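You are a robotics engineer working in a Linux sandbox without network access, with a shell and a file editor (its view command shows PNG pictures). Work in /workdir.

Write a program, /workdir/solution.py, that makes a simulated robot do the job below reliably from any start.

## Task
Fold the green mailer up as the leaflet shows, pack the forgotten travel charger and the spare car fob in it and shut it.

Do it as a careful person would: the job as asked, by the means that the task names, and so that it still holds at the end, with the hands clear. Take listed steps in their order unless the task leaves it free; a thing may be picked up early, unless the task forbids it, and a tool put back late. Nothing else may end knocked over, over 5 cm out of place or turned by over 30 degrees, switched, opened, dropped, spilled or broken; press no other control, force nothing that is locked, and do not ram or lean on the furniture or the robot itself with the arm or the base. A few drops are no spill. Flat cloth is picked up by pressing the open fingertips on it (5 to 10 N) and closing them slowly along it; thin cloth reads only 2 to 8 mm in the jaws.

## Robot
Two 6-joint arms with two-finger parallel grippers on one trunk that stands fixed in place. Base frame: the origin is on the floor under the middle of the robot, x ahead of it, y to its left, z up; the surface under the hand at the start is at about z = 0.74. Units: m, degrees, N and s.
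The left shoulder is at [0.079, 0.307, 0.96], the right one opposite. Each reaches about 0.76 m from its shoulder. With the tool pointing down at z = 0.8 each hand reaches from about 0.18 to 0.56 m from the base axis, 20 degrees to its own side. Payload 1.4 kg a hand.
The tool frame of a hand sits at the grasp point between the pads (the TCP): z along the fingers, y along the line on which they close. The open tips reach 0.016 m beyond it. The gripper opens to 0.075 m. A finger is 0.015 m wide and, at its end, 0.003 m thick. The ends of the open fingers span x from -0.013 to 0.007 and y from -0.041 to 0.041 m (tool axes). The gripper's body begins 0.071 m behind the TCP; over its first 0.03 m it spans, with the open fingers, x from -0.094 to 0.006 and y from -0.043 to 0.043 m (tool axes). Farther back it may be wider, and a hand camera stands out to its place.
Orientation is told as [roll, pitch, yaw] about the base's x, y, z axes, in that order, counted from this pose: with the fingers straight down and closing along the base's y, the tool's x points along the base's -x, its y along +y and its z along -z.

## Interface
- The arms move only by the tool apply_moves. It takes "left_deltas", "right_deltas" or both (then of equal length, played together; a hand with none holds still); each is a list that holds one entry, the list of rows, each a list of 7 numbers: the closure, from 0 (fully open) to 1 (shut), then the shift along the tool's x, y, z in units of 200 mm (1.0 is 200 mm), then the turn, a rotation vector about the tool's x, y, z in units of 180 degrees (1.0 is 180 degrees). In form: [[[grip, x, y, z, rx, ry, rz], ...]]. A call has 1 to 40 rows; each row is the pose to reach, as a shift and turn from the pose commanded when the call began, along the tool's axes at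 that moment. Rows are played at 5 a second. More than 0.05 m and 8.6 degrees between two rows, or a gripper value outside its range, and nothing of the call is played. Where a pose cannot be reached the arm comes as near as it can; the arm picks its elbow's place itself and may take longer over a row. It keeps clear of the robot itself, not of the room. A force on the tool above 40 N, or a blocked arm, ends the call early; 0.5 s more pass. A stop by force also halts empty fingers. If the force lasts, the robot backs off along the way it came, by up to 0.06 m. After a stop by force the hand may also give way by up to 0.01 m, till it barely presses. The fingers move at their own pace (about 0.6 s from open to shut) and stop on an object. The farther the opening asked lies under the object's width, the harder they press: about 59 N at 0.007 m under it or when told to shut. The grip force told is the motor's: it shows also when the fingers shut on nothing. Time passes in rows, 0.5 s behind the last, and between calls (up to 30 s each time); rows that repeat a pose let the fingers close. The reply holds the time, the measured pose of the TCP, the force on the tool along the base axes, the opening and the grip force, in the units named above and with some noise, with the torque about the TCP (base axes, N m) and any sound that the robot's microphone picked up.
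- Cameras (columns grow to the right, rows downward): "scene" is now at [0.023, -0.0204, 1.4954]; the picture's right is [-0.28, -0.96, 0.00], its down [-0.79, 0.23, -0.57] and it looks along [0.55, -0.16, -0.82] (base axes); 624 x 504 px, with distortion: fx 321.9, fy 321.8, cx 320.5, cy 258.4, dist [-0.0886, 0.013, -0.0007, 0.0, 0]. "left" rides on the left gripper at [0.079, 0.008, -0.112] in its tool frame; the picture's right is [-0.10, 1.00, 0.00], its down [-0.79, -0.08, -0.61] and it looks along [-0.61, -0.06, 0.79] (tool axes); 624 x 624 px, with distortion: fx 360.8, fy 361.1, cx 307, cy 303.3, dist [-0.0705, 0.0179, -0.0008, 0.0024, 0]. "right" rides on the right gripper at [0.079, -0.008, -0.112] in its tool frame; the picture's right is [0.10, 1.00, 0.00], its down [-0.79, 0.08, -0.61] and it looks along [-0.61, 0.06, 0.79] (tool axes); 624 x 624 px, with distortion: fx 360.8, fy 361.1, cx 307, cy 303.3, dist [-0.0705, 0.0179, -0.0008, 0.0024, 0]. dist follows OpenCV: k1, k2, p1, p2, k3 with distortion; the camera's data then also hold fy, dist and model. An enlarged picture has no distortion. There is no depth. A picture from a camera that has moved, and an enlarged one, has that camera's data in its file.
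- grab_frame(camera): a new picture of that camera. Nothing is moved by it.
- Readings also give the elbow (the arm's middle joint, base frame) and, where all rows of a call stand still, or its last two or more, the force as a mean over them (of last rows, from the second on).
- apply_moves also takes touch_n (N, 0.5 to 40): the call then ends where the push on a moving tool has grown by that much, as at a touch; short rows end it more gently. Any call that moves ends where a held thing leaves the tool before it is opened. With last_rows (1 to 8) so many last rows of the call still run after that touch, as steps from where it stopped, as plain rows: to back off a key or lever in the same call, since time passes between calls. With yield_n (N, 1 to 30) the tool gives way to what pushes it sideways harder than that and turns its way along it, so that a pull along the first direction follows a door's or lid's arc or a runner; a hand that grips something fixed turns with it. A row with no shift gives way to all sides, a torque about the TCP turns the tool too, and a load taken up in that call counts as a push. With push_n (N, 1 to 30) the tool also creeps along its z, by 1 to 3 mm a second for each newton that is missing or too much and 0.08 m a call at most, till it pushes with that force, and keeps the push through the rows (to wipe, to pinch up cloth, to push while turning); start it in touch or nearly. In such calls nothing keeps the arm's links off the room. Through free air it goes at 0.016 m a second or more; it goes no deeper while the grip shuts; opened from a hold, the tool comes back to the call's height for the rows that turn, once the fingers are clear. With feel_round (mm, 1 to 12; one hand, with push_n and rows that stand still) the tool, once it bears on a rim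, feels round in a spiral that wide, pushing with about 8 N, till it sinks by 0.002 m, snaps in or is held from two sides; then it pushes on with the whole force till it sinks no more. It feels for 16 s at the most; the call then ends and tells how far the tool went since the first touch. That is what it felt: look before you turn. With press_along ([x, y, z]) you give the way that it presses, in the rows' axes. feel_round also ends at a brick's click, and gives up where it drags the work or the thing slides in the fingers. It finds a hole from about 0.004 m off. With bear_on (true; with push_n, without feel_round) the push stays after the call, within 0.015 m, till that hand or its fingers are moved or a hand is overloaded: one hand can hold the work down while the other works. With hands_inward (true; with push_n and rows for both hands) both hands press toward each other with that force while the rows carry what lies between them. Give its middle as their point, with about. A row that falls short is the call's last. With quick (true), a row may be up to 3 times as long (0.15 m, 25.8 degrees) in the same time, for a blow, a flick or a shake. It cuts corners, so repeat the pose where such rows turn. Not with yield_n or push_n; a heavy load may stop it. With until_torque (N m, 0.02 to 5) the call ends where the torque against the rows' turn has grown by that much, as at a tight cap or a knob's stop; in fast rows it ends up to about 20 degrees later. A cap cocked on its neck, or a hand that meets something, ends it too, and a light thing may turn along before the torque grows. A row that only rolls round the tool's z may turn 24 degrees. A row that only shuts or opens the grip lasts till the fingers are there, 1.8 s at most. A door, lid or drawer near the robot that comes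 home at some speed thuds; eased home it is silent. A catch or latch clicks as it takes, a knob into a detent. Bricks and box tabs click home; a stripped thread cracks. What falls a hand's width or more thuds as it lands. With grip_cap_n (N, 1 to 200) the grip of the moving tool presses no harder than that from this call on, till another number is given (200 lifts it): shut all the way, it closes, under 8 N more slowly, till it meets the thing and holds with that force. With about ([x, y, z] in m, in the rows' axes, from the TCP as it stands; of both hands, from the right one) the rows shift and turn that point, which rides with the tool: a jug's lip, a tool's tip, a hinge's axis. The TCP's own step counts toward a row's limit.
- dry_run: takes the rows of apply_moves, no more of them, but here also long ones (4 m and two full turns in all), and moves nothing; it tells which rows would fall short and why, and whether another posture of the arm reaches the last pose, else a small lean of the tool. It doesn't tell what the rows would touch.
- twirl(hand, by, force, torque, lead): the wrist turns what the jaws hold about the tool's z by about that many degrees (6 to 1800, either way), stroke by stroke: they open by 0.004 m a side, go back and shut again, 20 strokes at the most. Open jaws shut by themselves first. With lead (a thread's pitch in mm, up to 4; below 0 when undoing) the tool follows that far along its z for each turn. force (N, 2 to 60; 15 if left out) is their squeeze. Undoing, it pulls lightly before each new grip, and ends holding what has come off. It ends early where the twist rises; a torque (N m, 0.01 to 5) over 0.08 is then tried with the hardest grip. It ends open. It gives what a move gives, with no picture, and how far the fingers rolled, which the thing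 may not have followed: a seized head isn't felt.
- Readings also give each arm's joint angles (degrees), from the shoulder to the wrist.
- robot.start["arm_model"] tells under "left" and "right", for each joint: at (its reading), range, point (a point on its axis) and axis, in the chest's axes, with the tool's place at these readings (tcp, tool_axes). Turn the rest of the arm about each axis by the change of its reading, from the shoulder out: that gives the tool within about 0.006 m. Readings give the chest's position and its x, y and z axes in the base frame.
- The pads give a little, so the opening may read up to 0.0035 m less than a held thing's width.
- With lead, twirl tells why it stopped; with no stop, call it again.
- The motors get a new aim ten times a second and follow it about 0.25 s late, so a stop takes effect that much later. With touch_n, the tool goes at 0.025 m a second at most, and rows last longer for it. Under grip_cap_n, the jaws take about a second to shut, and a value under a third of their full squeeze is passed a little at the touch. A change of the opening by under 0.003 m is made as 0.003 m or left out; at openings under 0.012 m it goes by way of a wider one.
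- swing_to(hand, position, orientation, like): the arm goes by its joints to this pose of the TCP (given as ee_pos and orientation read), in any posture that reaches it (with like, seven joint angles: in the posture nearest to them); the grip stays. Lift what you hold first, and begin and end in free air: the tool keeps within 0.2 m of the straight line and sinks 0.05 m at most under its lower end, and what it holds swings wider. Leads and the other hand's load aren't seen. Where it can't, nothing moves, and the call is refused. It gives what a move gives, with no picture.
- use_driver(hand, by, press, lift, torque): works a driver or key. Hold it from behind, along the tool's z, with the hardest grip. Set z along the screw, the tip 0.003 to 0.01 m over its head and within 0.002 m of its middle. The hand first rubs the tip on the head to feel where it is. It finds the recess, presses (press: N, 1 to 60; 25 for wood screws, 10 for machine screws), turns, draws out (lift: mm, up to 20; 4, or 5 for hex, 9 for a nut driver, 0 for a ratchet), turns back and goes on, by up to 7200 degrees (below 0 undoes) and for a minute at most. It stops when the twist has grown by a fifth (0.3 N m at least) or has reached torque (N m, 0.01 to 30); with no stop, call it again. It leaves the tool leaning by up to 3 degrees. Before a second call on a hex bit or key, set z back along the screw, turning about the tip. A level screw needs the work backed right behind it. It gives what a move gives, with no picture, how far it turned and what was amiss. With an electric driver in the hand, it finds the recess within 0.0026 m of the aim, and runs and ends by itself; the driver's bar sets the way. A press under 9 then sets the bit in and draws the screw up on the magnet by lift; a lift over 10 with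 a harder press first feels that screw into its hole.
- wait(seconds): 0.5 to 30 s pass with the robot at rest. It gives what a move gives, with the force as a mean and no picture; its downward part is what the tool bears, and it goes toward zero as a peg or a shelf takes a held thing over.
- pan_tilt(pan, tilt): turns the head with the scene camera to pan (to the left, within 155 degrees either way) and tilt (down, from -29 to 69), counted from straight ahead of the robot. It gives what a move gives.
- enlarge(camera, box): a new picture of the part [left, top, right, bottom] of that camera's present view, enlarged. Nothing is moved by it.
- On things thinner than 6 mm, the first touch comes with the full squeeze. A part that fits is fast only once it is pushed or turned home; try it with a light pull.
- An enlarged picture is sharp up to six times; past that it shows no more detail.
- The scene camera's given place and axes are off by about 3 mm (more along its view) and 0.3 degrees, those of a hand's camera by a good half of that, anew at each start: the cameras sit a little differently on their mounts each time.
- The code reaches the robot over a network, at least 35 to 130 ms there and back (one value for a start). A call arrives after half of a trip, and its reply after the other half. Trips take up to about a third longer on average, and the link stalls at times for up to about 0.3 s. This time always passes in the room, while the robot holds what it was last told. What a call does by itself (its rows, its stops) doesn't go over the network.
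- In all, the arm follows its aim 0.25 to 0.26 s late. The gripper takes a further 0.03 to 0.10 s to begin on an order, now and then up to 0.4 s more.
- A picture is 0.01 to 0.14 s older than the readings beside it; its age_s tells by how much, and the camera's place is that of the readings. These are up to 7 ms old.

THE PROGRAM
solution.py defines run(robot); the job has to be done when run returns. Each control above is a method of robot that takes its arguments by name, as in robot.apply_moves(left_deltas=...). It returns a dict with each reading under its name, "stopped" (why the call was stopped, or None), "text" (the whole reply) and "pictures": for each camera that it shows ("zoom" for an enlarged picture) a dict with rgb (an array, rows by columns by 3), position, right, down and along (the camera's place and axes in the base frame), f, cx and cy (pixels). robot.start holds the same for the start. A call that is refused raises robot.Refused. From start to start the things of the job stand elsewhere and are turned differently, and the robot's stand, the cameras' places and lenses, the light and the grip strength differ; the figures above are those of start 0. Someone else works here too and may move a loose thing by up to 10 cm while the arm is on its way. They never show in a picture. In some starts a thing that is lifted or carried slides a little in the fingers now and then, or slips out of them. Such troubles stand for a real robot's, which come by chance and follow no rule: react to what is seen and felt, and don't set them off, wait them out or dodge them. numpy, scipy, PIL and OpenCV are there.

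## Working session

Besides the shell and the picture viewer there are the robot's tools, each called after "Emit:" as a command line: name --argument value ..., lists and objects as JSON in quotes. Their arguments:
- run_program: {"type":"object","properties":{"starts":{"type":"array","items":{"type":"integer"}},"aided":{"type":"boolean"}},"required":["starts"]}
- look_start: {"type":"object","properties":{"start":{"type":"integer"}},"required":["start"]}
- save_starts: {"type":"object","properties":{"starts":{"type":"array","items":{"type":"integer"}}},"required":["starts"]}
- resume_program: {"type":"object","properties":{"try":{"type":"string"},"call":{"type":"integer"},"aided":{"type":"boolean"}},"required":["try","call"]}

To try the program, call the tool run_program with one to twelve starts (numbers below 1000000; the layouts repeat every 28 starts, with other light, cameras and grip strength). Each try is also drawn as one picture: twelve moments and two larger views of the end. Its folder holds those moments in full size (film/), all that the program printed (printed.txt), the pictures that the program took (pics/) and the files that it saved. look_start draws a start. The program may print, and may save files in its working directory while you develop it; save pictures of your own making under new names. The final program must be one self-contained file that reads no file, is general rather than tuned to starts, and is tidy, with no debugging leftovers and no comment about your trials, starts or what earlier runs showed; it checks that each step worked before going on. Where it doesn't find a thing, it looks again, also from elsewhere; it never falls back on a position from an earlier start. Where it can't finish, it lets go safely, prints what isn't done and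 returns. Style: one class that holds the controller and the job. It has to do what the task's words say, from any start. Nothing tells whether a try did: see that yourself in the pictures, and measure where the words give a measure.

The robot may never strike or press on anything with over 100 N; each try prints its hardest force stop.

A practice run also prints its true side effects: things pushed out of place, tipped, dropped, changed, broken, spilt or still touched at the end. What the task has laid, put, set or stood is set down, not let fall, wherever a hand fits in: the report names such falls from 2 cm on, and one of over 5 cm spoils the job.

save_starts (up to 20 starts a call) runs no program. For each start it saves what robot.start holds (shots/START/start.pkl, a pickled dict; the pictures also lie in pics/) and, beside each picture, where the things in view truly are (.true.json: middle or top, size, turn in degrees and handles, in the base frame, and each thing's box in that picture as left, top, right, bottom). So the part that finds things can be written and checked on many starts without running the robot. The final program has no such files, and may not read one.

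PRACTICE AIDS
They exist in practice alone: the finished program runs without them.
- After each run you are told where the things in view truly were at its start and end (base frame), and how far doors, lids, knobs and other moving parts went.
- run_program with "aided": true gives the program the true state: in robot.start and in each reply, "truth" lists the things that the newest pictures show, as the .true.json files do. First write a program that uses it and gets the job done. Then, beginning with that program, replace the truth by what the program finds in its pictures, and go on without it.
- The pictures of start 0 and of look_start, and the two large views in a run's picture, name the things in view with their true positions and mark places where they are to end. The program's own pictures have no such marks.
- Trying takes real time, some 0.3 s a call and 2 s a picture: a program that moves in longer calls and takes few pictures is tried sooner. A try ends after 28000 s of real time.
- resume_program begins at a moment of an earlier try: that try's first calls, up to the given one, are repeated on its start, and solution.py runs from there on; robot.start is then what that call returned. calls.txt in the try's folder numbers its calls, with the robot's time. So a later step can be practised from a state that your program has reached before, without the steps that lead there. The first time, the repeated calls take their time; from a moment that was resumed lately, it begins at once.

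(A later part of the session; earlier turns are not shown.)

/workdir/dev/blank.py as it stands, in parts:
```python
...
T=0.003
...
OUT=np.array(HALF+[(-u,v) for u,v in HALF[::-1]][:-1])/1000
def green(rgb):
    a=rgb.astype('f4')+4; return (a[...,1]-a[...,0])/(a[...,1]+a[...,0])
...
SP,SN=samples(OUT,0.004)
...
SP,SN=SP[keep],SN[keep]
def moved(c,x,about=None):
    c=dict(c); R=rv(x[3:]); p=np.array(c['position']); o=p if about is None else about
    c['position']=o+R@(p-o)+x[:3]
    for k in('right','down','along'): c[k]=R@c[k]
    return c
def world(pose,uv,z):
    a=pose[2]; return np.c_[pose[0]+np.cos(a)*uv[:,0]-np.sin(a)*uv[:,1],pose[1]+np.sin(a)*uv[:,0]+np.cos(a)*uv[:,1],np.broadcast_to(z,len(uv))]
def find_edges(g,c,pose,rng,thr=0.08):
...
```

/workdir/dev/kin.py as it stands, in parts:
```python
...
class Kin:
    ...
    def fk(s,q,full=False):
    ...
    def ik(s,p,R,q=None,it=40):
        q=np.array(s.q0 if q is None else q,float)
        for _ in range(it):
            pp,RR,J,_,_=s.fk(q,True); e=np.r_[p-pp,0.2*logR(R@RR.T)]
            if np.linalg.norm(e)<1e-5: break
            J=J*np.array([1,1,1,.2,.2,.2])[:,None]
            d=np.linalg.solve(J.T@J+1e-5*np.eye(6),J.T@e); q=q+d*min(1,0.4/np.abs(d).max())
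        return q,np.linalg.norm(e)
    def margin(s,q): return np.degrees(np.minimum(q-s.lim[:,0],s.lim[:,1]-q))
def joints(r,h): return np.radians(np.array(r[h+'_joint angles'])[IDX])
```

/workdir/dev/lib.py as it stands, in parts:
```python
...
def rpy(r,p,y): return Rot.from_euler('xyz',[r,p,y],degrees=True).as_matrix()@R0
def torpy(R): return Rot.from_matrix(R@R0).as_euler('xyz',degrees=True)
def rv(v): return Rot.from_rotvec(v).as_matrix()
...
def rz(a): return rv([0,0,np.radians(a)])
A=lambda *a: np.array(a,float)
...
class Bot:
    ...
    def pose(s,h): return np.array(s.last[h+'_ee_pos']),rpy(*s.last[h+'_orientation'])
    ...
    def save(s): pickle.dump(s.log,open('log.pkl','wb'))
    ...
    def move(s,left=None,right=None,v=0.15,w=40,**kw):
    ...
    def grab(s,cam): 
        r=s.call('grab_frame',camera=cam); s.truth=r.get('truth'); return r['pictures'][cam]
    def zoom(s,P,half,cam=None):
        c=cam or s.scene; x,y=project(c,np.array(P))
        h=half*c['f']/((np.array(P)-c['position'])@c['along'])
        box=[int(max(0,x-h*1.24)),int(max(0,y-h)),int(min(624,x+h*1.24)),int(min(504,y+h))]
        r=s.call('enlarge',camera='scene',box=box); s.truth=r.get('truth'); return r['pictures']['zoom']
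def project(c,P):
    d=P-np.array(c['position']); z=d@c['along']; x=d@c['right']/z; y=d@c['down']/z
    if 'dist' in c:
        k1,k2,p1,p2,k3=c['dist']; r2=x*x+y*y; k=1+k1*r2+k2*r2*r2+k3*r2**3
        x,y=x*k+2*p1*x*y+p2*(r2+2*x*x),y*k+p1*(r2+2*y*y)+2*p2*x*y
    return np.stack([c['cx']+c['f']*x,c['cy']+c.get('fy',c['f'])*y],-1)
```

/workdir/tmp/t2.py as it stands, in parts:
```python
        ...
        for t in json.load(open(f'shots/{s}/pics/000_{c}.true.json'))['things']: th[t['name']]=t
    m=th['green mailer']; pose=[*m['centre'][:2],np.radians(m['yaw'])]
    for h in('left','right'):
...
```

View /workdir/tmp/a.png

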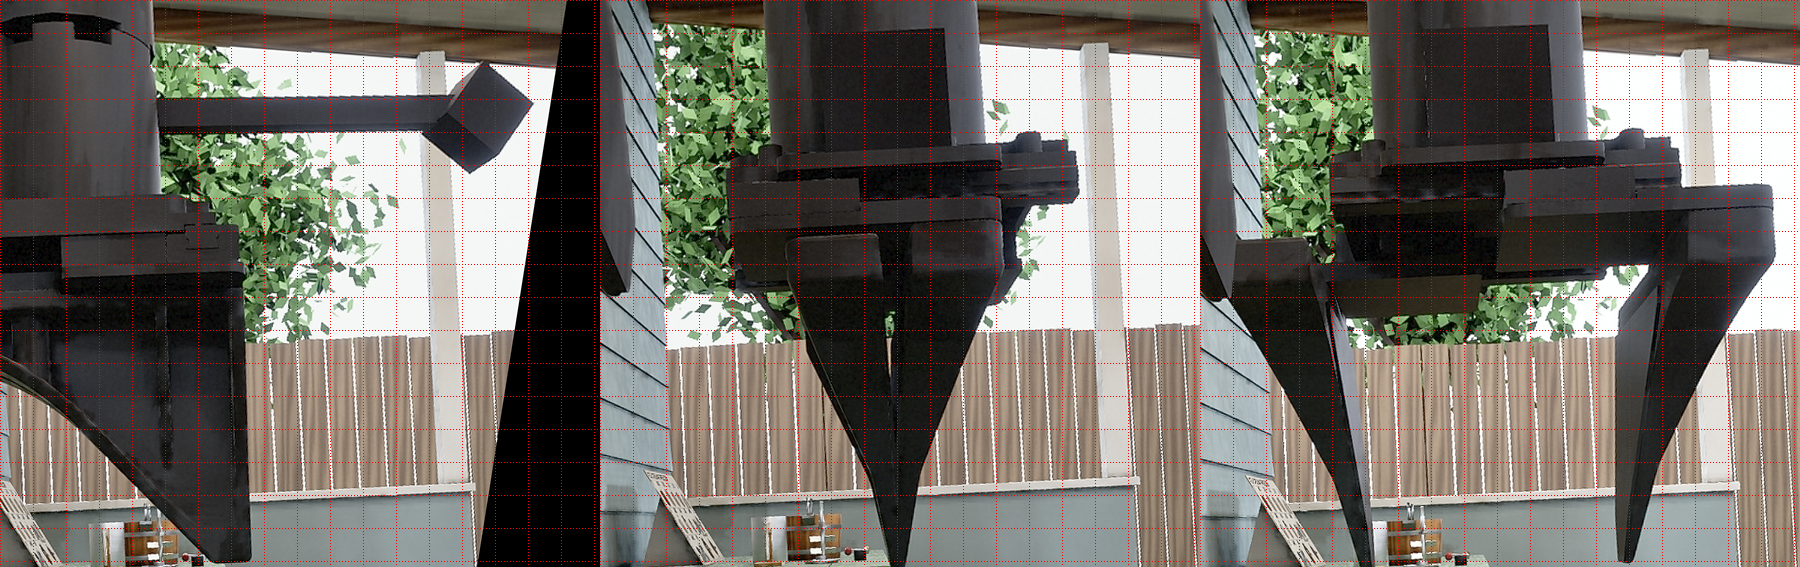

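```bash
cd /workdir; cat > tmp/t4.py <<'E'
import sys; sys.path.insert(0,'dev')
from blank import *; from kin import *
L=pickle.load(open('runs/004_start1/log.pkl','rb')); st=pickle.load(open('shots/1/start.pkl','rb'))
K=Kin(st,'right'); pose=[.464,-.056,np.radians(-115.3)]; D=[]
for l in L:
    if l['name']=='grab_frame' and 'right' in l['r']['pictures']:
        c=l['r']['pictures']['right']; S=l['state']; q=joints(S,'right'); pm=np.array(S['right_ee_pos']); Rm=rpy(*S['right_orientation'])
        g=cv2.GaussianBlur(green(c['rgb']),(0,0),0.8); x=np.zeros(6)
        for rng in (40,30,20,10,6,4,4):
            e,n,ok=find_edges(g,moved(c,x,pm),pose,rng); P=world(pose,SP,.743)
            f=lambda x: np.r_[np.sum((project(moved(c,x,pm),P[ok])-e[ok])*n[ok],1),x*[100,100,100,10,10,10]]
            x=least_squares(f,x,loss='cauchy',f_scale=rng/6).x
        D.append((c,q,pm,Rm,e[ok],n[ok],SP[ok],x))
def cor(z,d):
    c,q,pm,Rm=d[:4]; J=K.fk(q,True)[2]; x=J@z[:6]
    x[:3]+=Rm@z[6:9]+z[12:15]; x[3:]+=Rm@z[9:12]+z[15:18]
    return x
for name,w in [('joints',[1]*6+[0]*12),('joints+tool',[1]*12+[0]*6),('all',[1]*18),('tool+base',[0]*6+[1]*12)]:
    sig=np.r_[[.03]*6,[.004]*3,[.01]*3,[.003]*3,[.01]*3]*(np.array(w)+1e-4)
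    def F(y):
        z=y*sig
        return np.concatenate([np.sum((project(moved(d[0],cor(z,d),d[2]),world(pose,d[6],.743))-d[4])*d[5],1) for d in D]+[y])
    r=least_squares(F,np.zeros(18),loss='soft_l1',f_scale=.5); z=r.x*sig
    print(name,np.median(np.abs(r.fun)).round(2),np.degrees(z[:6]).round(2),z[6:9]*1000,np.degrees(z[9:12]),z[12:15]*1000,np.degrees(z[15:]))
    print(np.array([(d[7]-cor(z,d))*[1000,1000,1000,57,57,57] for d in D]).T.round(1))
E
python3 tmp/t4.py
```

```text
joints 0.97 [-0.37 -0.78  1.47 -1.23 -1.4  -2.18] [ 0.  0. -0.] [-0.  0. -0.] [0. 0. 0.] [-0. -0.  0.]
[[-0.2  0.6 -0.   0.4  0.   2.   3.2 -0.4  0.2  0.6 -0.1 -1.2]
 [ 2.5  0.8  1.5  0.8 -2.  -1.9  0.7  0.  -0.7  1.7  0.2  0.4]
 [ 2.8  1.7  0.7  1.3  1.3  0.7 -0.   1.6 -0.2  1.6 -1.3 -0.7]
 [-0.1 -0.3 -0.1 -0.3 -0.2 -0.4 -0.1 -0.3 -0.1 -0.2 -0.4  0.2]
 [ 0.   0.1  0.   0.2  0.3  0.6  0.4  0.3  0.2 -0.1 -0.1  0. ]
 [ 0.  -0.2  0.1 -0.2 -0.  -0.1  0.3  0.2  0.3  0.2 -0.   0.2]]
joints+tool 0.66 [-0.43 -0.25  0.95 -1.15 -1.13 -2.37] [ 1.0875  1.0186 -2.5538] [-0.3628  0.0702  0.047 ] [0. 0. 0.] [-0. -0.  0.]
[[-0.9  0.2 -0.3 -0.  -0.1  0.8  2.3 -0.8  0.7 -0.4  0.  -0.7]
 [ 2.2  0.5  1.4  0.6 -1.  -0.2  2.7  1.6 -0.5  0.9 -0.4  1. ]
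 [ 1.7  1.1  0.2  0.8  0.6 -0.4 -0.6  1.2 -0.1  0.7 -1.8 -0.9]
 [-0.2 -0.3 -0.2 -0.4  0.   0.1  0.2 -0.3 -0.  -0.2 -0.4  0.2]
 [-0.   0.1  0.   0.1 -0.   0.3  0.1  0.1  0.   0.1 -0.2 -0.2]
 [-0.1 -0.3 -0.  -0.3 -0.1 -0.1  0.1  0.   0.2  0.1 -0.1  0.2]]
all 0.57 [-0.69 -0.17  1.32 -1.17 -1.66 -1.91] [ 1.016   1.2644 -1.4263] [-0.1029  0.1473 -0.0502] [1.2997 1.3905 3.5575] [-0.2924 -0.5749  0.4442]
[[-1.5 -0.1 -0.1 -0.2  0.4  1.7  3.  -0.3  0.6 -0.7 -0.3 -0.8]
 [ 0.7 -0.4  0.7 -0.4 -1.4  0.   2.2  0.3 -1.2  0.2 -0.5  0.1]
 [ 1.1  0.6 -0.3  0.2  0.4 -0.2 -1.2 -0.  -0.   0.3 -1.9 -0.8]
 [-0.  -0.1  0.  -0.1  0.2  0.1  0.4 -0.2  0.1 -0.1 -0.   0.3]
 [-0.1  0.  -0.1  0.   0.1  0.5  0.3  0.  -0.  -0.1 -0.2 -0.1]
 [ 0.1 -0.2  0.1 -0.1  0.1  0.   0.4  0.1  0.1  0.1 -0.   0.2]]
tool+base 0.95 [ 0.  0.  0. -0. -0.  0.] [ 1.0213 -1.5728 -3.496 ] [-0.8205 -0.0162 -2.6006] [ 0.363   1.0264 -3.5499] [ 0.8258 -0.1651 -0.5875]
[[ 0.3  0.9 -0.2  0.7 -0.5 -0.1  2.3 -1.2 -0.3 -0.1 -0.4 -0.1]
 [ 2.9  0.7  1.2  0.7 -1.5 -1.7  2.5  1.4 -1.4  0.4 -0.9  0.4]
 [ 1.9  1.6  0.8  1.2  0.2 -1.  -0.5  3.3  1.2  1.9 -1.7 -0.7]
 [-0.2 -0.4 -0.3 -0.4  0.1  0.5  0.3 -0.4 -0.1 -0.  -0.5  0.2]
 [ 0.1  0.4  0.3  0.5 -0.   0.2 -0.   0.2  0.2  0.7  0.5 -0.2]
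 [-0.2 -0.4 -0.1 -0.4 -0.2 -0.2 -0.2  0.1  0.7  0.2 -0.1  0.2]]
```

```bash
cd /workdir
cat > dev/exp.py <<'E'
from blank import *; from kin import *
H=('left','right'); TIP=0.016; TAB=0.74
def unit(v): v=np.array(v,float); return v/np.linalg.norm(v)
def frame(z,x):
    z=unit(z); x=unit(np.array(x,float)-z*(np.array(x)@z)); return np.c_[x,np.cross(z,x),z]
SHORT={'right front ear':'RFE','left front ear':'LFE','right back ear':'RBE','left back ear':'LBE','front wall':'F','back wall':'B','lid':'L','tuck flap':'T','right lid wing':'RW','left lid wing':'LW','right outer wall':'RO','right wall top':'RT','right inner wall':'RI','left outer wall':'LO','left wall top':'LT','left inner wall':'LI'}
class Exp(Bot):
    def __init__(s,robot,key):
        Bot.__init__(s,robot); s.key=key; st=pickle.load(open(f'/workdir/shots/{key}/start.pkl','rb'))
        s.K={h:Kin(st,h) for h in H}; s.z={h:np.zeros(12) for h in H}; s.ang={}; s.box=None; s.upd(robot.start)
        f=f'/workdir/dev/cal{key}.pkl'
        if os.path.exists(f): s.z=pickle.load(open(f,'rb'))
        s.q={h:joints(s.last,h) for h in H}; s.fake=getattr(robot,'fake',False)
        s.fix()
    def upd(s,r):
        s.seen={}
        for t in r.get('truth',[]):
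            if t['name']=='green mailer': s.box=A(*t['centre'][:2],np.radians(t['yaw'])); s.boxz=t['centre'][2]; s.tilt=t['tilt']
            elif t['name'][13:] in SHORT: s.seen[SHORT[t['name'][13:]]]=t['now']
        s.ang.update(s.seen)
    def fix(s): s.B=np.array(s.box); s.RB=rz(np.degrees(s.B[2])); s.oB=A(s.B[0],s.B[1],TAB)
    def call(s,name,**kw):
        r=Bot.call(s,name,**kw); s.upd(r)
        for x in r.get('text','').split('\n'):
            if any(w in x for w in('reach','sound','click','thud','crack','heard')): print('  !!',x)
        return r
    def corr(s,h,q):
        return s.K[h].fk(q,True)[2]@s.z[h][:6]
    def true(s,h,pt=(0,0,TIP)):
        p,R=s.pose(h); x=s.corr(h,joints(s.last,h)); R=rv(x[3:])@R
        return s.RB.T@(p+x[:3]+R@np.array(pt)-s.oB)*1000,s.RB.T@R
    def tocmd(s,h,P,R,pt):
        R=s.RB@R; p=s.oB+s.RB@np.array(P)/1000-R@np.array(pt)
        q,e=s.K[h].ik(p,R,s.q[h]); x=s.corr(h,q); p=p-x[:3]; R=rv(-x[3:])@R
        q,e=s.K[h].ik(p,R,q); m=s.K[h].margin(q); s.q[h]=q
        if e>1e-3 or m.min()<1: print('  IK?',h,np.round(P),np.degrees(q).round(0),e)
        return p,R
    def go(s,left=None,right=None,**kw):
        a={}
        for h,path in(('left',left),('right',right)):
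            if path:
                a[h]=[]
                for w in path:
                    P,R,g=w[:3]; pt=w[3] if len(w)>3 else (0,0,TIP); a[h].append((*s.tocmd(h,P,R,pt),g))
                s.__dict__.setdefault('want',{})[h]=(np.array(P,float),pt)
        return s.move(**a,**kw)
    def say(s,tag,hands=H):
        o=f"[{s.n} t{s.last['t']:.0f} w{time.time()-s.t0:.0f}] {tag} "
        for h in hands:
            if h in getattr(s,'want',{}):
                P,pt=s.want[h]; t,_=s.true(h,pt); o+=f"{h[0]}{np.round(t,0).astype(int).tolist()} e{np.round(t-P,0).astype(int).tolist()} F{np.round(s.RB.T@s.last[h+'_ft_force']).astype(int).tolist()} "
        d=s.RB.T@A(*(s.box[:2]-s.B[:2]),0)*1000
        o+=f"| box{d[:2].round(0).astype(int).tolist()}{np.degrees(s.box[2]-s.B[2]):.0f}"+(f" tilt{s.tilt}" if s.tilt else '')+' '+' '.join(f'{k}{v:.0f}' for k,v in sorted(s.seen.items()) if abs(v)>=1)
        print(o.replace(', ',','))
    def calibrate(s):
        park={'left':(A(.3,.35,.95),rpy(0,0,0),1),'right':(A(.3,-.35,.95),rpy(0,0,0),1)}; D={h:[] for h in H}
        views=[((.38,.14,.84),(0,0,-30)),((.40,.14,.84),(0,0,-90)),((.38,.16,.84),(-35,0,0)),((.42,.12,.86),(0,-25,-40)),((.32,.12,.84),(0,0,10))]
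        for P,o in views:
            s.move(left=[(A(*P),rpy(*o),1)]*3,right=[(A(P[0],-P[1],P[2]),rpy(-o[0],o[1],-o[2]),1)]*3)
            for h in H:
                c=s.grab(h); pm,Rm=s.pose(h); g=cv2.GaussianBlur(green(c['rgb']),(0,0),0.8); x=np.zeros(6); P3=world(s.B,SP,.743)
                for rng in (40,30,20,10,6,4,4):
                    e,n,ok=find_edges(g,moved(c,x,pm),s.B,rng)
                    f=lambda x: np.r_[np.sum((project(moved(c,x,pm),P3[ok])-e[ok])*n[ok],1),x*[100,100,100,10,10,10]]
                    x=least_squares(f,x,loss='cauchy',f_scale=rng/6).x
                D[h].append((c,s.K[h].fk(joints(s.last,h),True)[2],pm,Rm,e[ok],n[ok],P3[ok],x))
        for h in H:
            sig=np.r_[[.03]*6,[.0015]*3,[.003]*3]
            def cor(z,d): return d[1]@z[:6]+np.r_[d[3]@z[6:9],d[3]@z[9:]]
            F=lambda y: np.concatenate([((d[7]-cor(y*sig,d))/np.r_[[.001]*3,[.004]*3]) for d in D[h]]+[y])
            r=least_squares(F,np.zeros(12),loss='soft_l1'); s.z[h]=r.x*sig
            print(h,np.degrees(s.z[h][:6]).round(1),(s.z[h][6:9]*1000).round(1),[len(d[4]) for d in D[h]],'res',np.abs(r.fun[:-12]).reshape(-1,6).mean(0).round(1))
        pickle.dump(s.z,open(f'/workdir/dev/cal{s.key}.pkl','wb'))
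class Fake:
    fake=True
    def __init__(s,key):
        import json
        s.start=pickle.load(open(f'/workdir/shots/{key}/start.pkl','rb')); s.start['truth']=json.load(open(f'/workdir/shots/{key}/pics/000_scene.true.json'))['things']
        s.st=dict(s.start); s.K={h:Kin(s.start,h) for h in H}; s.P={h:(np.array(s.st[h+'_ee_pos']),rpy(*s.st[h+'_orientation'])) for h in H}; s.q={h:joints(s.st,h) for h in H}; s.trace=[]
    def apply_moves(s,**kw):
        s.st=dict(s.st,text='')
        for h in H:
            if h+'_deltas' in kw:
                p0,R=s.P[h]; bad=None
                for row in kw[h+'_deltas'][0]:
                    p=p0+R@row[1:4]*.2; Rr=R@rv(np.array(row[4:])*np.pi); s.q[h],e=s.K[h].ik(p,Rr,s.q[h]); m=s.K[h].margin(s.q[h])
                    if e>1e-3 or m.min()<1: bad=(h,p.round(3),np.degrees(s.q[h]).round(0))
                if bad: s.st['text']+=f'out of reach {bad}\n'
                s.P[h]=(p,Rr); s.st[h+'_ee_pos']=p; s.st[h+'_orientation']=torpy(Rr); s.st[h+'_joint angles']=np.insert(np.degrees(s.q[h]),2,0); n=len(kw[h+'_deltas'][0])
        s.st['t']+=n*.2+.55
        return s.st
    def __getattr__(s,k): return lambda **kw: dict(s.st,text='',pictures={**s.start['pictures'],'zoom':s.start['pictures']['scene']})
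E
cat > solution.py <<'E'
import sys; sys.path.insert(0,'/workdir/dev')
from exp import *
def run(robot):
    b=Exp(robot,4)
    try:
        b.call('pan_tilt',pan=0,tilt=60); b.scene=b.grab('scene')
        if not b.fake: b.calibrate()
        Rl=frame((0.3,0,-1),(0,-1,0)); t=np.radians(40); Rr=frame((-np.sin(t),0,-np.cos(t)),(0,-1,0)); low=(0,-.0375,TIP)
        b.go(left=[((-40,0,40),Rl,1)],right=[((260,0,60),Rr,0,low)]); b.scene=b.grab('scene'); b.say('over')
        b.go(left=[((-40,0,0),Rl,1),((-40,0,-30),Rl,1)],right=[((245,0,5),Rr,0,low),((245,0,-4),Rr,0,low)],v=.06); b.say('down')
        for u,w in [(230,-4),(220,-4),(210,-4),(210,2),(210,6),(210,10),(210,16),(208,24),(200,34)]:
            b.go(right=[((u,0,w),Rr,0,low)],v=.04); b.say('lift',['right'])
            if w in(-4,16): b.zoom(b.oB+b.RB@A(.22,0,0.01),.06)
        b.go(right=[((260,0,50),Rr,0,low)],v=.04); b.say('off',['right'])
    finally: b.save()
if __name__=='__main__':
    os.chdir('/tmp'); run(Fake(4))
E
python3 solution.py
```

```text
[4 t4 w0] over l[-40,0,40] e[0,0,0] F[0,1,0] r[260,0,60] e[0,0,0] F[1,1,0] | box[0,0]0 
[5 t6 w0] down l[-40,0,-30] e[0,0,0] F[0,1,0] r[245,0,-4] e[0,0,0] F[1,1,0] | box[0,0]0 
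[6 t7 w0] lift r[230,0,-4] e[0,0,0] F[1,1,0] | box[0,0]0 
[8 t8 w0] lift r[220,0,-4] e[0,0,0] F[1,1,0] | box[0,0]0 
[10 t9 w0] lift r[210,0,-4] e[0,0,0] F[1,1,0] | box[0,0]0 
[12 t10 w0] lift r[210,0,2] e[0,0,0] F[1,1,0] | box[0,0]0 
[13 t10 w0] lift r[210,0,6] e[0,0,0] F[1,1,0] | box[0,0]0 
[14 t11 w0] lift r[210,0,10] e[0,0,0] F[1,1,0] | box[0,0]0 
[15 t12 w0] lift r[210,0,16] e[0,0,0] F[1,1,0] | box[0,0]0 
[17 t13 w0] lift r[208,0,24] e[0,0,0] F[1,1,0] | box[0,0]0 
[18 t14 w0] lift r[200,0,34] e[0,0,0] F[1,1,0] | box[0,0]0 
[19 t16 w0] off r[260,0,50] e[0,0,0] F[1,1,0] | box[0,0]0 
```

Emit:
run_program --starts '[4]' --aided true

```text
start 4: the program ran to its end; ended at 18 s after 19 calls; force stops 0; side effects: lp box is still touched; picture: runs/006_start4/film.png
truly, at the start (base frame, m): green mailer middle [0.38, -0.023, 0.741], turned -94.0 degrees; forgotten travel charger middle [0.517, 0.191, 0.75], turned -83.0 degrees; green mailer inside top [0.384, -0.023, 0.743], turned -94.0 degrees; spare car fob middle [0.415, -0.405, 0.748], turned -149.0 degrees; green mailer right inner wall middle [0.367, -0.226, 0.741], turned to 0.0 degrees (shut 90.0, open 0.0); green mailer right wall top middle [0.37, -0.19, 0.741], turned to 0.0 degrees (shut 90.0, open 0.0); green mailer right outer wall middle [0.372, -0.153, 0.741], turned to -0.0 degrees (shut 90.0, open 0.0); green mailer right front ear middle [0.283, -0.136, 0.741], turned to -0.0 degrees (shut 90.0, open 0.0); green mailer right back ear middle [0.462, -0.147, 0.741], turned to 0.0 degrees (shut 90.0, open 0.0); green mailer front wall middle [0.29, -0.017, 0.741], turned to 0.0 degrees (shut 90.0, open 0.0); green mailer right lid wing middle [0.553, -0.144, 0.741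], turned to 0.0 degrees (shut 90.0, open 0.0); green mailer back wall middle [0.471, -0.029, 0.741], turned to -0.0 degrees (shut 90.0, open 0.0); green mailer left inner wall middle [0.393, 0.18, 0.741], turned to 0.0 degrees (shut 90.0, open 0.0); green mailer lid middle [0.56, -0.035, 0.741], turned to -0.0 degrees (shut 90.0, open 0.0); green mailer left wall top middle [0.391, 0.143, 0.741], turned to 0.0 degrees (shut 90.0, open 0.0); green mailer left front ear middle [0.298, 0.101, 0.741], turned to -0.0 degrees (shut 90.0, open 0.0)
truly, at the end (base frame, m): green mailer middle [0.38, -0.023, 0.741], turned -94.0 degrees; forgotten travel charger middle [0.517, 0.191, 0.75], turned -83.0 degrees; green mailer inside top [0.384, -0.023, 0.743], turned -94.0 degrees; spare car fob middle [0.415, -0.405, 0.748], turned -149.0 degrees; green mailer left outer wall middle [0.389, 0.107, 0.741], turned to 0.0 degrees (shut 90.0, open 0.0); green mailer right inner wall middle [0.367, -0.226, 0.744], turned to 1.2 degrees (shut 90.0, open 0.0); green mailer left back ear middle [0.477, 0.089, 0.741], turned to 0.0 degrees (shut 90.0, open 0.0); green mailer left wall top middle [0.391, 0.143, 0.742], turned to -0.0 degrees (shut 90.0, open 0.0); green mailer back wall middle [0.471, -0.029, 0.741], turned to 0.0 degrees (shut 90.0, open 0.0); green mailer left front ear middle [0.298, 0.101, 0.742], turned to 0.0 degrees (shut 90.0, open 0.0); green mailer right wall top middle [0.37, -0.19, 0.742], turned to 1.2 degrees (shut 90.0, open 0.0); green mailer front wall middle [0.29, -0.017, 0.742], turned to 0.0 degrees (shut 90.0, open 0.0); green mailer right outer wall middle [0.372, -0.153, 0.742], turned to 0.3 degrees (shut 90.0, open 0.0); green mailer left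 inner wall middle [0.393, 0.179, 0.742], turned to -0.0 degrees (shut 90.0, open 0.0); green mailer right front ear middle [0.283, -0.136, 0.742], turned to -0.0 degrees (shut 90.0, open 0.0); green mailer right back ear middle [0.462, -0.147, 0.742], turned to 0.0 degrees (shut 90.0, open 0.0)
truly, parts that move: green mailer right inner wall turns from 90 (shut) to 0 (open) degrees: 0 at the start, 0 to 1.2 on the way, 1.2 at the end; green mailer right wall top turns from 90 (shut) to 0 (open) degrees: 0 at the start, 0 to 1.3 on the way, 1.2 at the end; green mailer right outer wall turns from 90 (shut) to 0 (open) degrees: -0 at the start, -0 to 1.1 on the way, 0.3 at the end; green mailer right front ear turns from 90 (shut) to 0 (open) degrees: -0 at the start, -0 to -0 on the way, -0 at the end; green mailer right back ear turns from 90 (shut) to 0 (open) degrees: 0 at the start, 0 to 0 on the way, 0 at the end; green mailer front wall turns from 90 (shut) to 0 (open) degrees: 0 at the start, 0 to 0 on the way, 0 at the end; green mailer right lid wing turns from 90 (shut) to 0 (open) degrees: 0 at the start, 0 to 0 on the way, 0 at the end; green mailer back wall turns from 90 (shut) to 0 (open) degrees: -0 at the start, -0 to -0 on the way, 0 at the end
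[4 t5 w10] over l[-40,1,43] e[0,1,3] F[-3,-4,0] r[261,-1,61] e[1,-1,1] F[-1,0,0] | box[0,0]0 
[5 t8 w15] down l[-38,2,5] e[2,2,35] F[-5,-2,14] r[247,2,1] e[2,2,5] F[2,-1,3] | box[0,0]0 
[6 t9 w17] lift r[240,5,1] e[10,5,5] F[5,1,5] | box[0,0]0 
[8 t10 w21] lift r[232,6,1] e[12,6,5] F[5,0,5] | box[0,0]0 
[10 t11 w25] lift r[231,7,1] e[21,7,5] F[8,1,7] | box[0,0]0 
[12 t12 w29] lift r[232,7,1] e[22,7,-1] F[7,1,3] | box[0,0]0 
[13 t12 w32] lift r[232,5,1] e[22,5,-5] F[6,2,0] | box[0,0]0 
[14 t13 w34] lift r[232,5,3] e[22,5,-7] F[5,0,0] | box[0,0]0 
[15 t14 w37] lift r[232,4,7] e[22,4,-9] F[7,0,0] | box[0,0]0 RI1 RO1 RT1
[17 t15 w41] lift r[211,-1,20] e[3,-1,-4] F[0,0,-1] | box[0,0]0 RI1 RT1
[18 t16 w43] lift r[203,0,31] e[3,0,-3] F[-1,0,0] | box[0,0]0 RI1 RT1
[19 t18 w49] off r[261,-1,50] e[1,-1,0] F[-1,-2,0] | box[0,0]0 RI1 RT1
```

```bash
cd /workdir; cat runs/006_start4/printed.txt | head -8
```

```text
[4 t5 w10] over l[-40,1,43] e[0,1,3] F[-3,-4,0] r[261,-1,61] e[1,-1,1] F[-1,0,0] | box[0,0]0 
[5 t8 w15] down l[-38,2,5] e[2,2,35] F[-5,-2,14] r[247,2,1] e[2,2,5] F[2,-1,3] | box[0,0]0 
[6 t9 w17] lift r[240,5,1] e[10,5,5] F[5,1,5] | box[0,0]0 
[8 t10 w21] lift r[232,6,1] e[12,6,5] F[5,0,5] | box[0,0]0 
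[10 t11 w25] lift r[231,7,1] e[21,7,5] F[8,1,7] | box[0,0]0 
[12 t12 w29] lift r[232,7,1] e[22,7,-1] F[7,1,3] | box[0,0]0 
[13 t12 w32] lift r[232,5,1] e[22,5,-5] F[6,2,0] | box[0,0]0 
[14 t13 w34] lift r[232,5,3] e[22,5,-7] F[5,0,0] | box[0,0]0 
```

```bash
cd /workdir; sed -i "s/s.fake=getattr(robot,'fake',False)/s.fake=isinstance(robot,Fake)/" dev/exp.py; cat > dev/mont.py <<'E'
import sys,glob,cv2,numpy as np
# mont.py run pattern cols size [first last]
run=sorted(glob.glob(f'/workdir/runs/{sys.argv[1]}*'))[-1]; fs=sorted(sum([glob.glob(f'{run}/pics/*{p}.png') for p in sys.argv[2].split(',')],[])); cols=int(sys.argv[3]); W=int(sys.argv[4])
if len(sys.argv)>5: fs=[f for f in fs if int(sys.argv[5])<=int(f.split('/')[-1].split('_')[0])<=int(sys.argv[6])]
ims=[]
for f in fs:
    i=cv2.imread(f); i=(255*(i/255.)**.8).astype('u1'); h=int(W*504/624); k=min(W/i.shape[1],h/i.shape[0]); i=cv2.resize(i,None,fx=k,fy=k,interpolation=cv2.INTER_AREA)
    o=np.zeros((h+1,W+1,3),'u1'); o[:i.shape[0],:i.shape[1]]=i; cv2.putText(o,f.split('/')[-1].split('_')[0],(3,18),0,.6,(0,0,255),2); ims.append(o)
while len(ims)%cols: ims.append(0*ims[0])
cv2.imwrite('/workdir/tmp/a.png',np.vstack([np.hstack(ims[i:i+cols]) for i in range(0,len(ims),cols)])); print(len(fs))
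E
python3 dev/mont.py 006 zoom 4 450
```

```text
4
```

View /workdir/tmp/a.png

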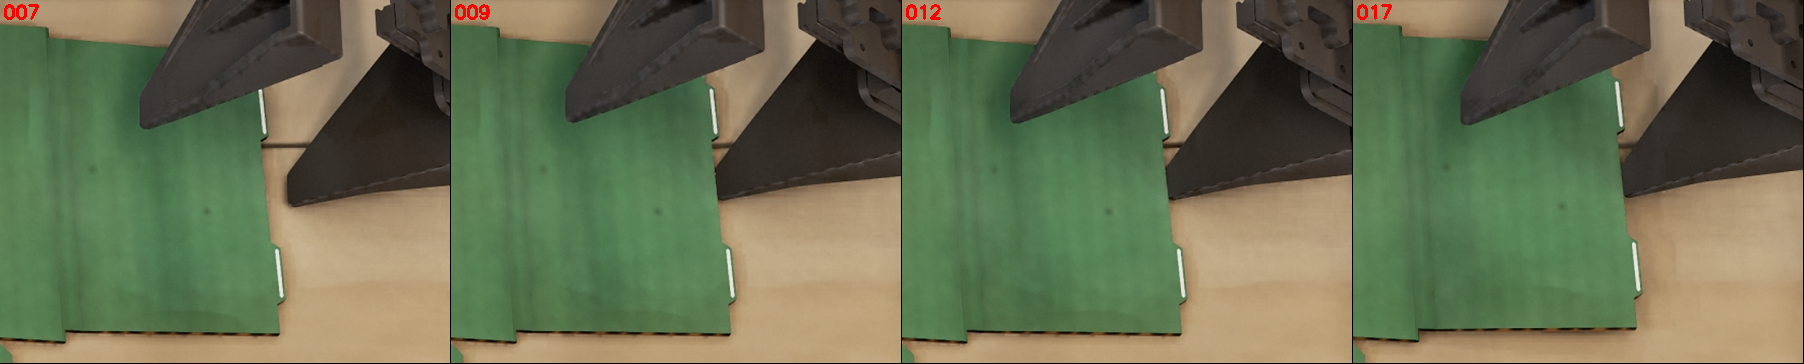

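```bash
cd /workdir; cat > solution.py <<'E'
import sys; sys.path.insert(0,'/workdir/dev')
from exp import *
def run(robot):
    b=Exp(robot,4)
    try:
        b.call('pan_tilt',pan=0,tilt=60); b.scene=b.grab('scene')
        if not b.fake: b.calibrate()
        Rl=frame((0.3,0,-1),(0,-1,0)); t=np.radians(40); Rr=frame((-np.sin(t),0,-np.cos(t)),(0,-1,0)); low=(0,-.0375,TIP)
        b.go(left=[((-60,0,40),Rl,1)],right=[((260,0,60),Rr,0,low)]); b.scene=b.grab('scene'); b.say('over')
        b.go(left=[((-60,0,0),Rl,1),((-60,0,-25),Rl,1)],right=[((245,0,5),Rr,0,low),((245,0,-3),Rr,0,low)],v=.06); b.say('down')
        R=lambda *P:(P,Rr,0,low)
        b.go(right=[R(215,0,-3),R(215,0,-3),R(215,0,14)],v=.06); b.say('flick',['right'])
        b.go(right=[R(250,0,10),R(250,0,-3)],v=.06); b.say('back',['right'])
        b.go(right=[R(215,0,-3)],v=.06); b.say('under',['right'])
        for a in (10,20,40,60,75):
            r=115; a=np.radians(a); b.go(right=[R(96+r*np.cos(a),0,r*np.sin(a))],v=.08); b.say('arc',['right'])
        b.zoom(b.oB+b.RB@A(.12,0,0.05),.12)
        b.go(right=[R(150,0,111)],v=.08); b.say('off',['right'])
        b.go(right=[R(170,0,111)],v=.08); b.say('off',['right'])
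        b.call('wait',seconds=5); b.say('wait',['right'])
        b.zoom(b.oB+b.RB@A(.12,0,0.05),.12)
    finally: b.save()
if __name__=='__main__':
    os.chdir('/tmp'); run(Fake(4))
E
python3 solution.py | grep -E "IK|!!"
```

```text
(no output)
```

Emit:
run_program --starts '[4]' --aided true

```text
start 4: the program ran to its end; ended at 39 s after 33 calls; force stops 0; side effects: lp box is still touched; picture: runs/007_start4/film.png
truly, at the start (base frame, m): green mailer middle [0.38, -0.023, 0.741], turned -94.0 degrees; forgotten travel charger middle [0.517, 0.191, 0.75], turned -83.0 degrees; green mailer inside top [0.384, -0.023, 0.743], turned -94.0 degrees; spare car fob middle [0.415, -0.405, 0.748], turned -149.0 degrees; green mailer right inner wall middle [0.367, -0.226, 0.741], turned to 0.0 degrees (shut 90.0, open 0.0); green mailer right wall top middle [0.37, -0.19, 0.741], turned to 0.0 degrees (shut 90.0, open 0.0); green mailer right outer wall middle [0.372, -0.153, 0.741], turned to -0.0 degrees (shut 90.0, open 0.0); green mailer right front ear middle [0.283, -0.136, 0.741], turned to -0.0 degrees (shut 90.0, open 0.0); green mailer right back ear middle [0.462, -0.147, 0.741], turned to 0.0 degrees (shut 90.0, open 0.0); green mailer front wall middle [0.29, -0.017, 0.741], turned to 0.0 degrees (shut 90.0, open 0.0); green mailer right lid wing middle [0.553, -0.144, 0.741], turned to 0.0 degrees (shut 90.0, open 0.0); green mailer back wall middle [0.471, -0.029, 0.741], turned to -0.0 degrees (shut 90.0, open 0.0); green mailer left inner wall middle [0.393, 0.18, 0.741], turned to 0.0 degrees (shut 90.0, open 0.0); green mailer lid middle [0.56, -0.035, 0.741], turned to -0.0 degrees (shut 90.0, open 0.0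); green mailer left wall top middle [0.391, 0.143, 0.741], turned to 0.0 degrees (shut 90.0, open 0.0); green mailer left front ear middle [0.298, 0.101, 0.741], turned to -0.0 degrees (shut 90.0, open 0.0)
truly, at the end (base frame, m): green mailer middle [0.38, -0.023, 0.741], turned -94.0 degrees; forgotten travel charger middle [0.517, 0.191, 0.75], turned -83.0 degrees; green mailer inside top [0.384, -0.024, 0.743], turned -94.0 degrees; spare car fob middle [0.415, -0.405, 0.748], turned -149.0 degrees; green mailer left outer wall middle [0.389, 0.106, 0.742], turned to 0.0 degrees (shut 90.0, open 0.0); green mailer left back ear middle [0.477, 0.089, 0.741], turned to 0.0 degrees (shut 90.0, open 0.0); green mailer left wall top middle [0.391, 0.143, 0.742], turned to -0.0 degrees (shut 90.0, open 0.0); green mailer back wall middle [0.471, -0.029, 0.741], turned to 0.0 degrees (shut 90.0, open 0.0); green mailer left front ear middle [0.298, 0.101, 0.742], turned to 0.0 degrees (shut 90.0, open 0.0); green mailer front wall middle [0.29, -0.018, 0.742], turned to 0.0 degrees (shut 90.0, open 0.0); green mailer left inner wall middle [0.393, 0.179, 0.742], turned to -0.0 degrees (shut 90.0, open 0.0); green mailer right wall top middle [0.37, -0.19, 0.742], turned to 1.2 degrees (shut 90.0, open 0.0); green mailer right outer wall middle [0.372, -0.153, 0.742], turned to 0.3 degrees (shut 90.0, open 0.0); green mailer right inner wall middle [0.367, -0.226, 0.744], turned to 1.2 degrees (shut 90.0, open 0.0); green mailer right front ear middle [0.283, -0.136, 0.742], turned to -0.0 degrees (shut 90.0, open 0.0); green mailer right back ear middle [0.462, -0.147, 0.742], turned to 0.0 degrees (shut 90.0, open 0.0)
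truly, parts that move: green mailer right inner wall turns from 90 (shut) to 0 (open) degrees: 0 at the start, 0 to 1.3 on the way, 1.2 at the end; green mailer right wall top turns from 90 (shut) to 0 (open) degrees: 0 at the start, -0.1 to 1.2 on the way, 1.2 at the end; green mailer right outer wall turns from 90 (shut) to 0 (open) degrees: -0 at the start, -0 to 0.3 on the way, 0.3 at the end; green mailer right front ear turns from 90 (shut) to 0 (open) degrees: -0 at the start, -0 to -0 on the way, -0 at the end; green mailer right back ear turns from 90 (shut) to 0 (open) degrees: 0 at the start, 0 to 0 on the way, 0 at the end; green mailer front wall turns from 90 (shut) to 0 (open) degrees: 0 at the start, 0 to 0 on the way, 0 at the end; green mailer right lid wing turns from 90 (shut) to 0 (open) degrees: 0 at the start, 0 to 0 on the way, 0 at the end; green mailer back wall turns from 90 (shut) to 0 (open) degrees: -0 at the start, -0 to -0 on the way, 0 at the end
left [-2.2  3.2 -4.6  7.9  0.5 -1.9] [-4.6 -5.7  1.4] [147, 81, 235, 174, 127] res [ 1.7  4.4  3.3 10.7  5.6  3.4]
right [ 0.4 -2.   2.9 -2.7  0.3  2.5] [ 3.2  0.8 -3.5] [221, 186, 222, 215, 183] res [0.2 0.9 0.6 0.5 1.  0.3]
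[19 t19 w56] over l[-61,3,38] e[-1,3,-2] F[0,-1,0] r[261,1,61] e[1,1,1] F[-1,-2,0] | box[0,0]0 
[20 t22 w61] down l[-60,3,0] e[0,3,25] F[-4,-2,12] r[247,1,3] e[2,1,6] F[0,-1,3] | box[0,0]0 
[21 t24 w67] flick r[221,5,12] e[6,5,-2] F[0,2,0] | box[0,0]0 
[22 t25 w72] back r[251,1,3] e[1,1,6] F[0,0,3] | box[0,0]0 
[23 t26 w77] under r[229,8,3] e[14,8,6] F[7,1,8] | box[0,0]0 
[24 t27 w79] arc r[216,3,15] e[7,3,-5] F[0,0,-1] | box[0,0]0 RI1 RT1
[25 t28 w82] arc r[208,-1,35] e[4,-1,-4] F[0,1,0] | box[0,0]0 RI1 RT1
[26 t29 w85] arc r[186,1,71] e[2,1,-3] F[0,0,0] | box[0,0]0 RI1 RT1
[27 t31 w89] arc r[155,0,96] e[2,0,-4] F[0,1,-1] | box[0,0]0 RI1 RT1
[28 t32 w93] arc r[127,-2,107] e[1,-2,-4] F[0,0,0] | box[0,0]0 RI1 RT1
[30 t33 w97] off r[150,-1,107] e[0,-1,-4] F[0,-1,1] | box[0,0]0 RI1 RT1
[31 t34 w100] off r[170,-2,107] e[0,-2,-4] F[-1,-1,0] | box[0,0]0 RI1 RT1
[32 t39 w116] wait r[169,-2,108] e[-1,-2,-3] F[0,0,-1] | box[0,0]0 RI1 RT1
```

```bash
cd /workdir; cat >> dev/blank.py <<'E'
def green(rgb):
    a=cv2.GaussianBlur(rgb.astype('f4'),(0,0),.7)+4; m=np.maximum(a[...,0],a[...,2]*.95); return (a[...,1]-m)/(a[...,1]+m)
def rays(c,px):
    px=np.asarray(px,float).reshape(-1,1,2)
    Kc=np.array([[c['f'],0,c['cx']],[0,c.get('fy',c['f']),c['cy']],[0,0,1]])
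    n=cv2.undistortPoints(px,Kc,np.array(c.get('dist',np.zeros(5)),float))[:,0]
    return n[:,:1]*c['right']+n[:,1:]*c['down']+c['along']
_m=np.zeros((700,700),'u1'); cv2.fillPoly(_m,[np.round((OUT*1000+[350,250])*16).astype('i4')],1,shift=4)
SDF=cv2.distanceTransform(1-_m,cv2.DIST_L2,5)-cv2.distanceTransform(_m,cv2.DIST_L2,5)
def sdf(pose,P):
    d=P[:,:2]-pose[:2]; c,s=np.cos(pose[2]),np.sin(pose[2])
    return map_coordinates(SDF,[(c*d[:,1]-s*d[:,0])*1000+250,(c*d[:,0]+s*d[:,1])*1000+350],order=1,mode='nearest')
def rim(c):
    g=green(c['rgb']); m=cv2.morphologyEx((g>.08).astype('u1'),cv2.MORPH_OPEN,np.ones((3,3)))
    m=cv2.morphologyEx(m,cv2.MORPH_CLOSE,np.ones((5,5)))
    lum=cv2.blur(c['rgb'][...,0].astype('f4'),(3,3)); out=cv2.dilate(lum,np.ones((7,7)))
    cs=[k[:,0] for k in cv2.findContours(m,cv2.RETR_EXTERNAL,cv2.CHAIN_APPROX_NONE)[0] if cv2.contourArea(k)>1500]
    if not cs: return np.zeros((0,2))
    p=np.vstack(cs)[::4]; h,w=m.shape
    p=p[(p[:,0]>3)&(p[:,1]>3)&(p[:,0]<w-4)&(p[:,1]<h-4)]
    return p[out[p[:,1],p[:,0]]>1.7*np.median(lum[m>0])]
def fit_hand(c,pm,pose,x0=np.zeros(6)):
    d=rays(c,rim(c)); o=np.array(c['position']); pose=np.array(pose); best=None
    def f(x):
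        R=rv(x[3:]); oo=pm+R@(o-pm)+x[:3]; dd=d@R.T; P=oo+dd*((.743-oo[2])/np.minimum(dd[:,2],-.05))[:,None]
        return np.r_[sdf(pose,P),x*[300,300,300,30,30,30]]
    x=x0
    for sc in(12,5,2): x=least_squares(f,x,loss='cauchy',f_scale=sc,x_scale=[.001]*3+[.005]*3).x
    g=green(c['rgb']); P3=world(pose,SP,.743)
    for rng in (6,4,4):
        e,n,ok=find_edges(g,moved(c,x,pm),pose,rng)
        f2=lambda x: np.r_[np.sum((project(moved(c,x,pm),P3[ok])-e[ok])*n[ok],1),x*[30,30,30,3,3,3]]
        x=least_squares(f2,x,loss='cauchy',f_scale=rng/8).x
    return x,(e[ok],n[ok],P3[ok]),(np.abs(f2(x)[:-6])<.7).sum()
E
python3 - <<'E'
import re
s=open('/workdir/dev/exp.py').read()
a=s.index("                c=s.grab(h); pm,Rm"); b=s.index("        for h in H:\n            sig")
s=s[:a]+"""                c=s.grab(h); pm,Rm=s.pose(h); x,E,n=fit_hand(c,pm,s.B)
                D[h].append((c,s.K[h].fk(joints(s.last,h),True)[2],pm,Rm,*E,x))
"""+s[b:]
s=s.replace("        for h in H:\n            sig","        s.solve(D)\n    def solve(s,D):\n        for h in H:\n            sig")
open('/workdir/dev/exp.py','w').write(s)
E
cat > tmp/t5.py <<'E'
import sys; sys.path.insert(0,'dev')
from exp import *
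L=pickle.load(open('runs/007_start4/log.pkl','rb')); s=Exp(Fake(4),4); D={h:[] for h in H}
for l in L:
    for h in H:
        if l['name']=='grab_frame' and h in l['r']['pictures']:
            c=l['r']['pictures'][h]; S=l['state']; pm=np.array(S[h+'_ee_pos']); Rm=rpy(*S[h+'_orientation']); x,E,n=fit_hand(c,pm,s.B)
            print(h,(x*[1000,1000,1000,57,57,57]).round(1),n,len(E[0]))
            D[h].append((c,s.K[h].fk(joints(S,h),True)[2],pm,Rm,*E,x))
s.solve(D)
E
python3 tmp/t5.py
cat > solution.py <<'E'
import sys; sys.path.insert(0,'/workdir/dev')
from exp import *
def run(robot):
    b=Exp(robot,4)
    try:
        b.call('pan_tilt',pan=0,tilt=60); b.scene=b.grab('scene')
        Rl=frame((0.3,0,-1),(0,-1,0)); low=(0,-.0375,TIP)
        for i,tl in enumerate((20,8,0)):
            t=np.radians(tl); Rr=frame((-np.sin(t),0,-np.cos(t)),(0,-1,0)); R=lambda *P:(P,Rr,0,low)
            if i==0:
                b.go(left=[((-60,0,40),Rl,1)],right=[R(250,0,40)]); b.scene=b.grab('scene')
                b.go(left=[((-60,0,0),Rl,1),((-60,0,-25),Rl,1)],v=.06); b.say('down')
            b.go(right=[R(245,0,30),R(245,0,-2),R(212,0,-2),R(212,0,-2)],v=.06); b.say('push%d'%tl,['right'])
            for u,w in [(212,10),(212,16),(210,22),(206,32),(200,45)]:
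                b.go(right=[R(u,0,w)],v=.06); b.say('lift',['right'])
            b.zoom(b.oB+b.RB@A(.2,0,0.01),.08)
            b.go(right=[R(260,0,45)],v=.1); b.say('off',['right'])
    finally: b.save()
if __name__=='__main__':
    os.chdir('/tmp'); run(Fake(4))
E
python3 solution.py | grep -E "IK|!!"
```

```text
left [ 3.5 12.9  4.2  3.4  5.5  0.2] 125 148
right [-6.5  1.7  3.6  0.7 -1.9 -2.3] 189 222
left [ 2.8 15.2  1.6  3.7  4.9  0.2] 147 170
right [-4.6 -2.3  4.2  1.  -1.4 -2.2] 163 185
left [ 3.1  4.6  2.2  1.4  6.4 -0.1] 208 236
right [-7.5  0.   3.8 -0.  -1.1 -1.8] 189 223
left [-0.5 13.2 -8.   3.2  5.5  0.4] 152 176
right [-8.3 -1.3  4.2  1.2 -1.4 -2.2] 193 217
left [ 4.6 14.6  3.   3.9  5.   0.1] 100 127
right [-5.6  4.9  3.8  0.5 -2.2 -2.2] 140 184
left [-1.5  4.3 -6.7  8.8  0.6 -1.3] [ 0.1 -0.2  0.5] [148, 170, 236, 176, 127] res [2.5 2.3 1.6 0.9 1.6 0.6]
right [ 0.4 -2.   2.9 -2.8  0.3  2.5] [ 3.2  0.7 -3.6] [222, 185, 223, 217, 184] res [0.2 0.9 0.6 0.5 1.  0.3]
```

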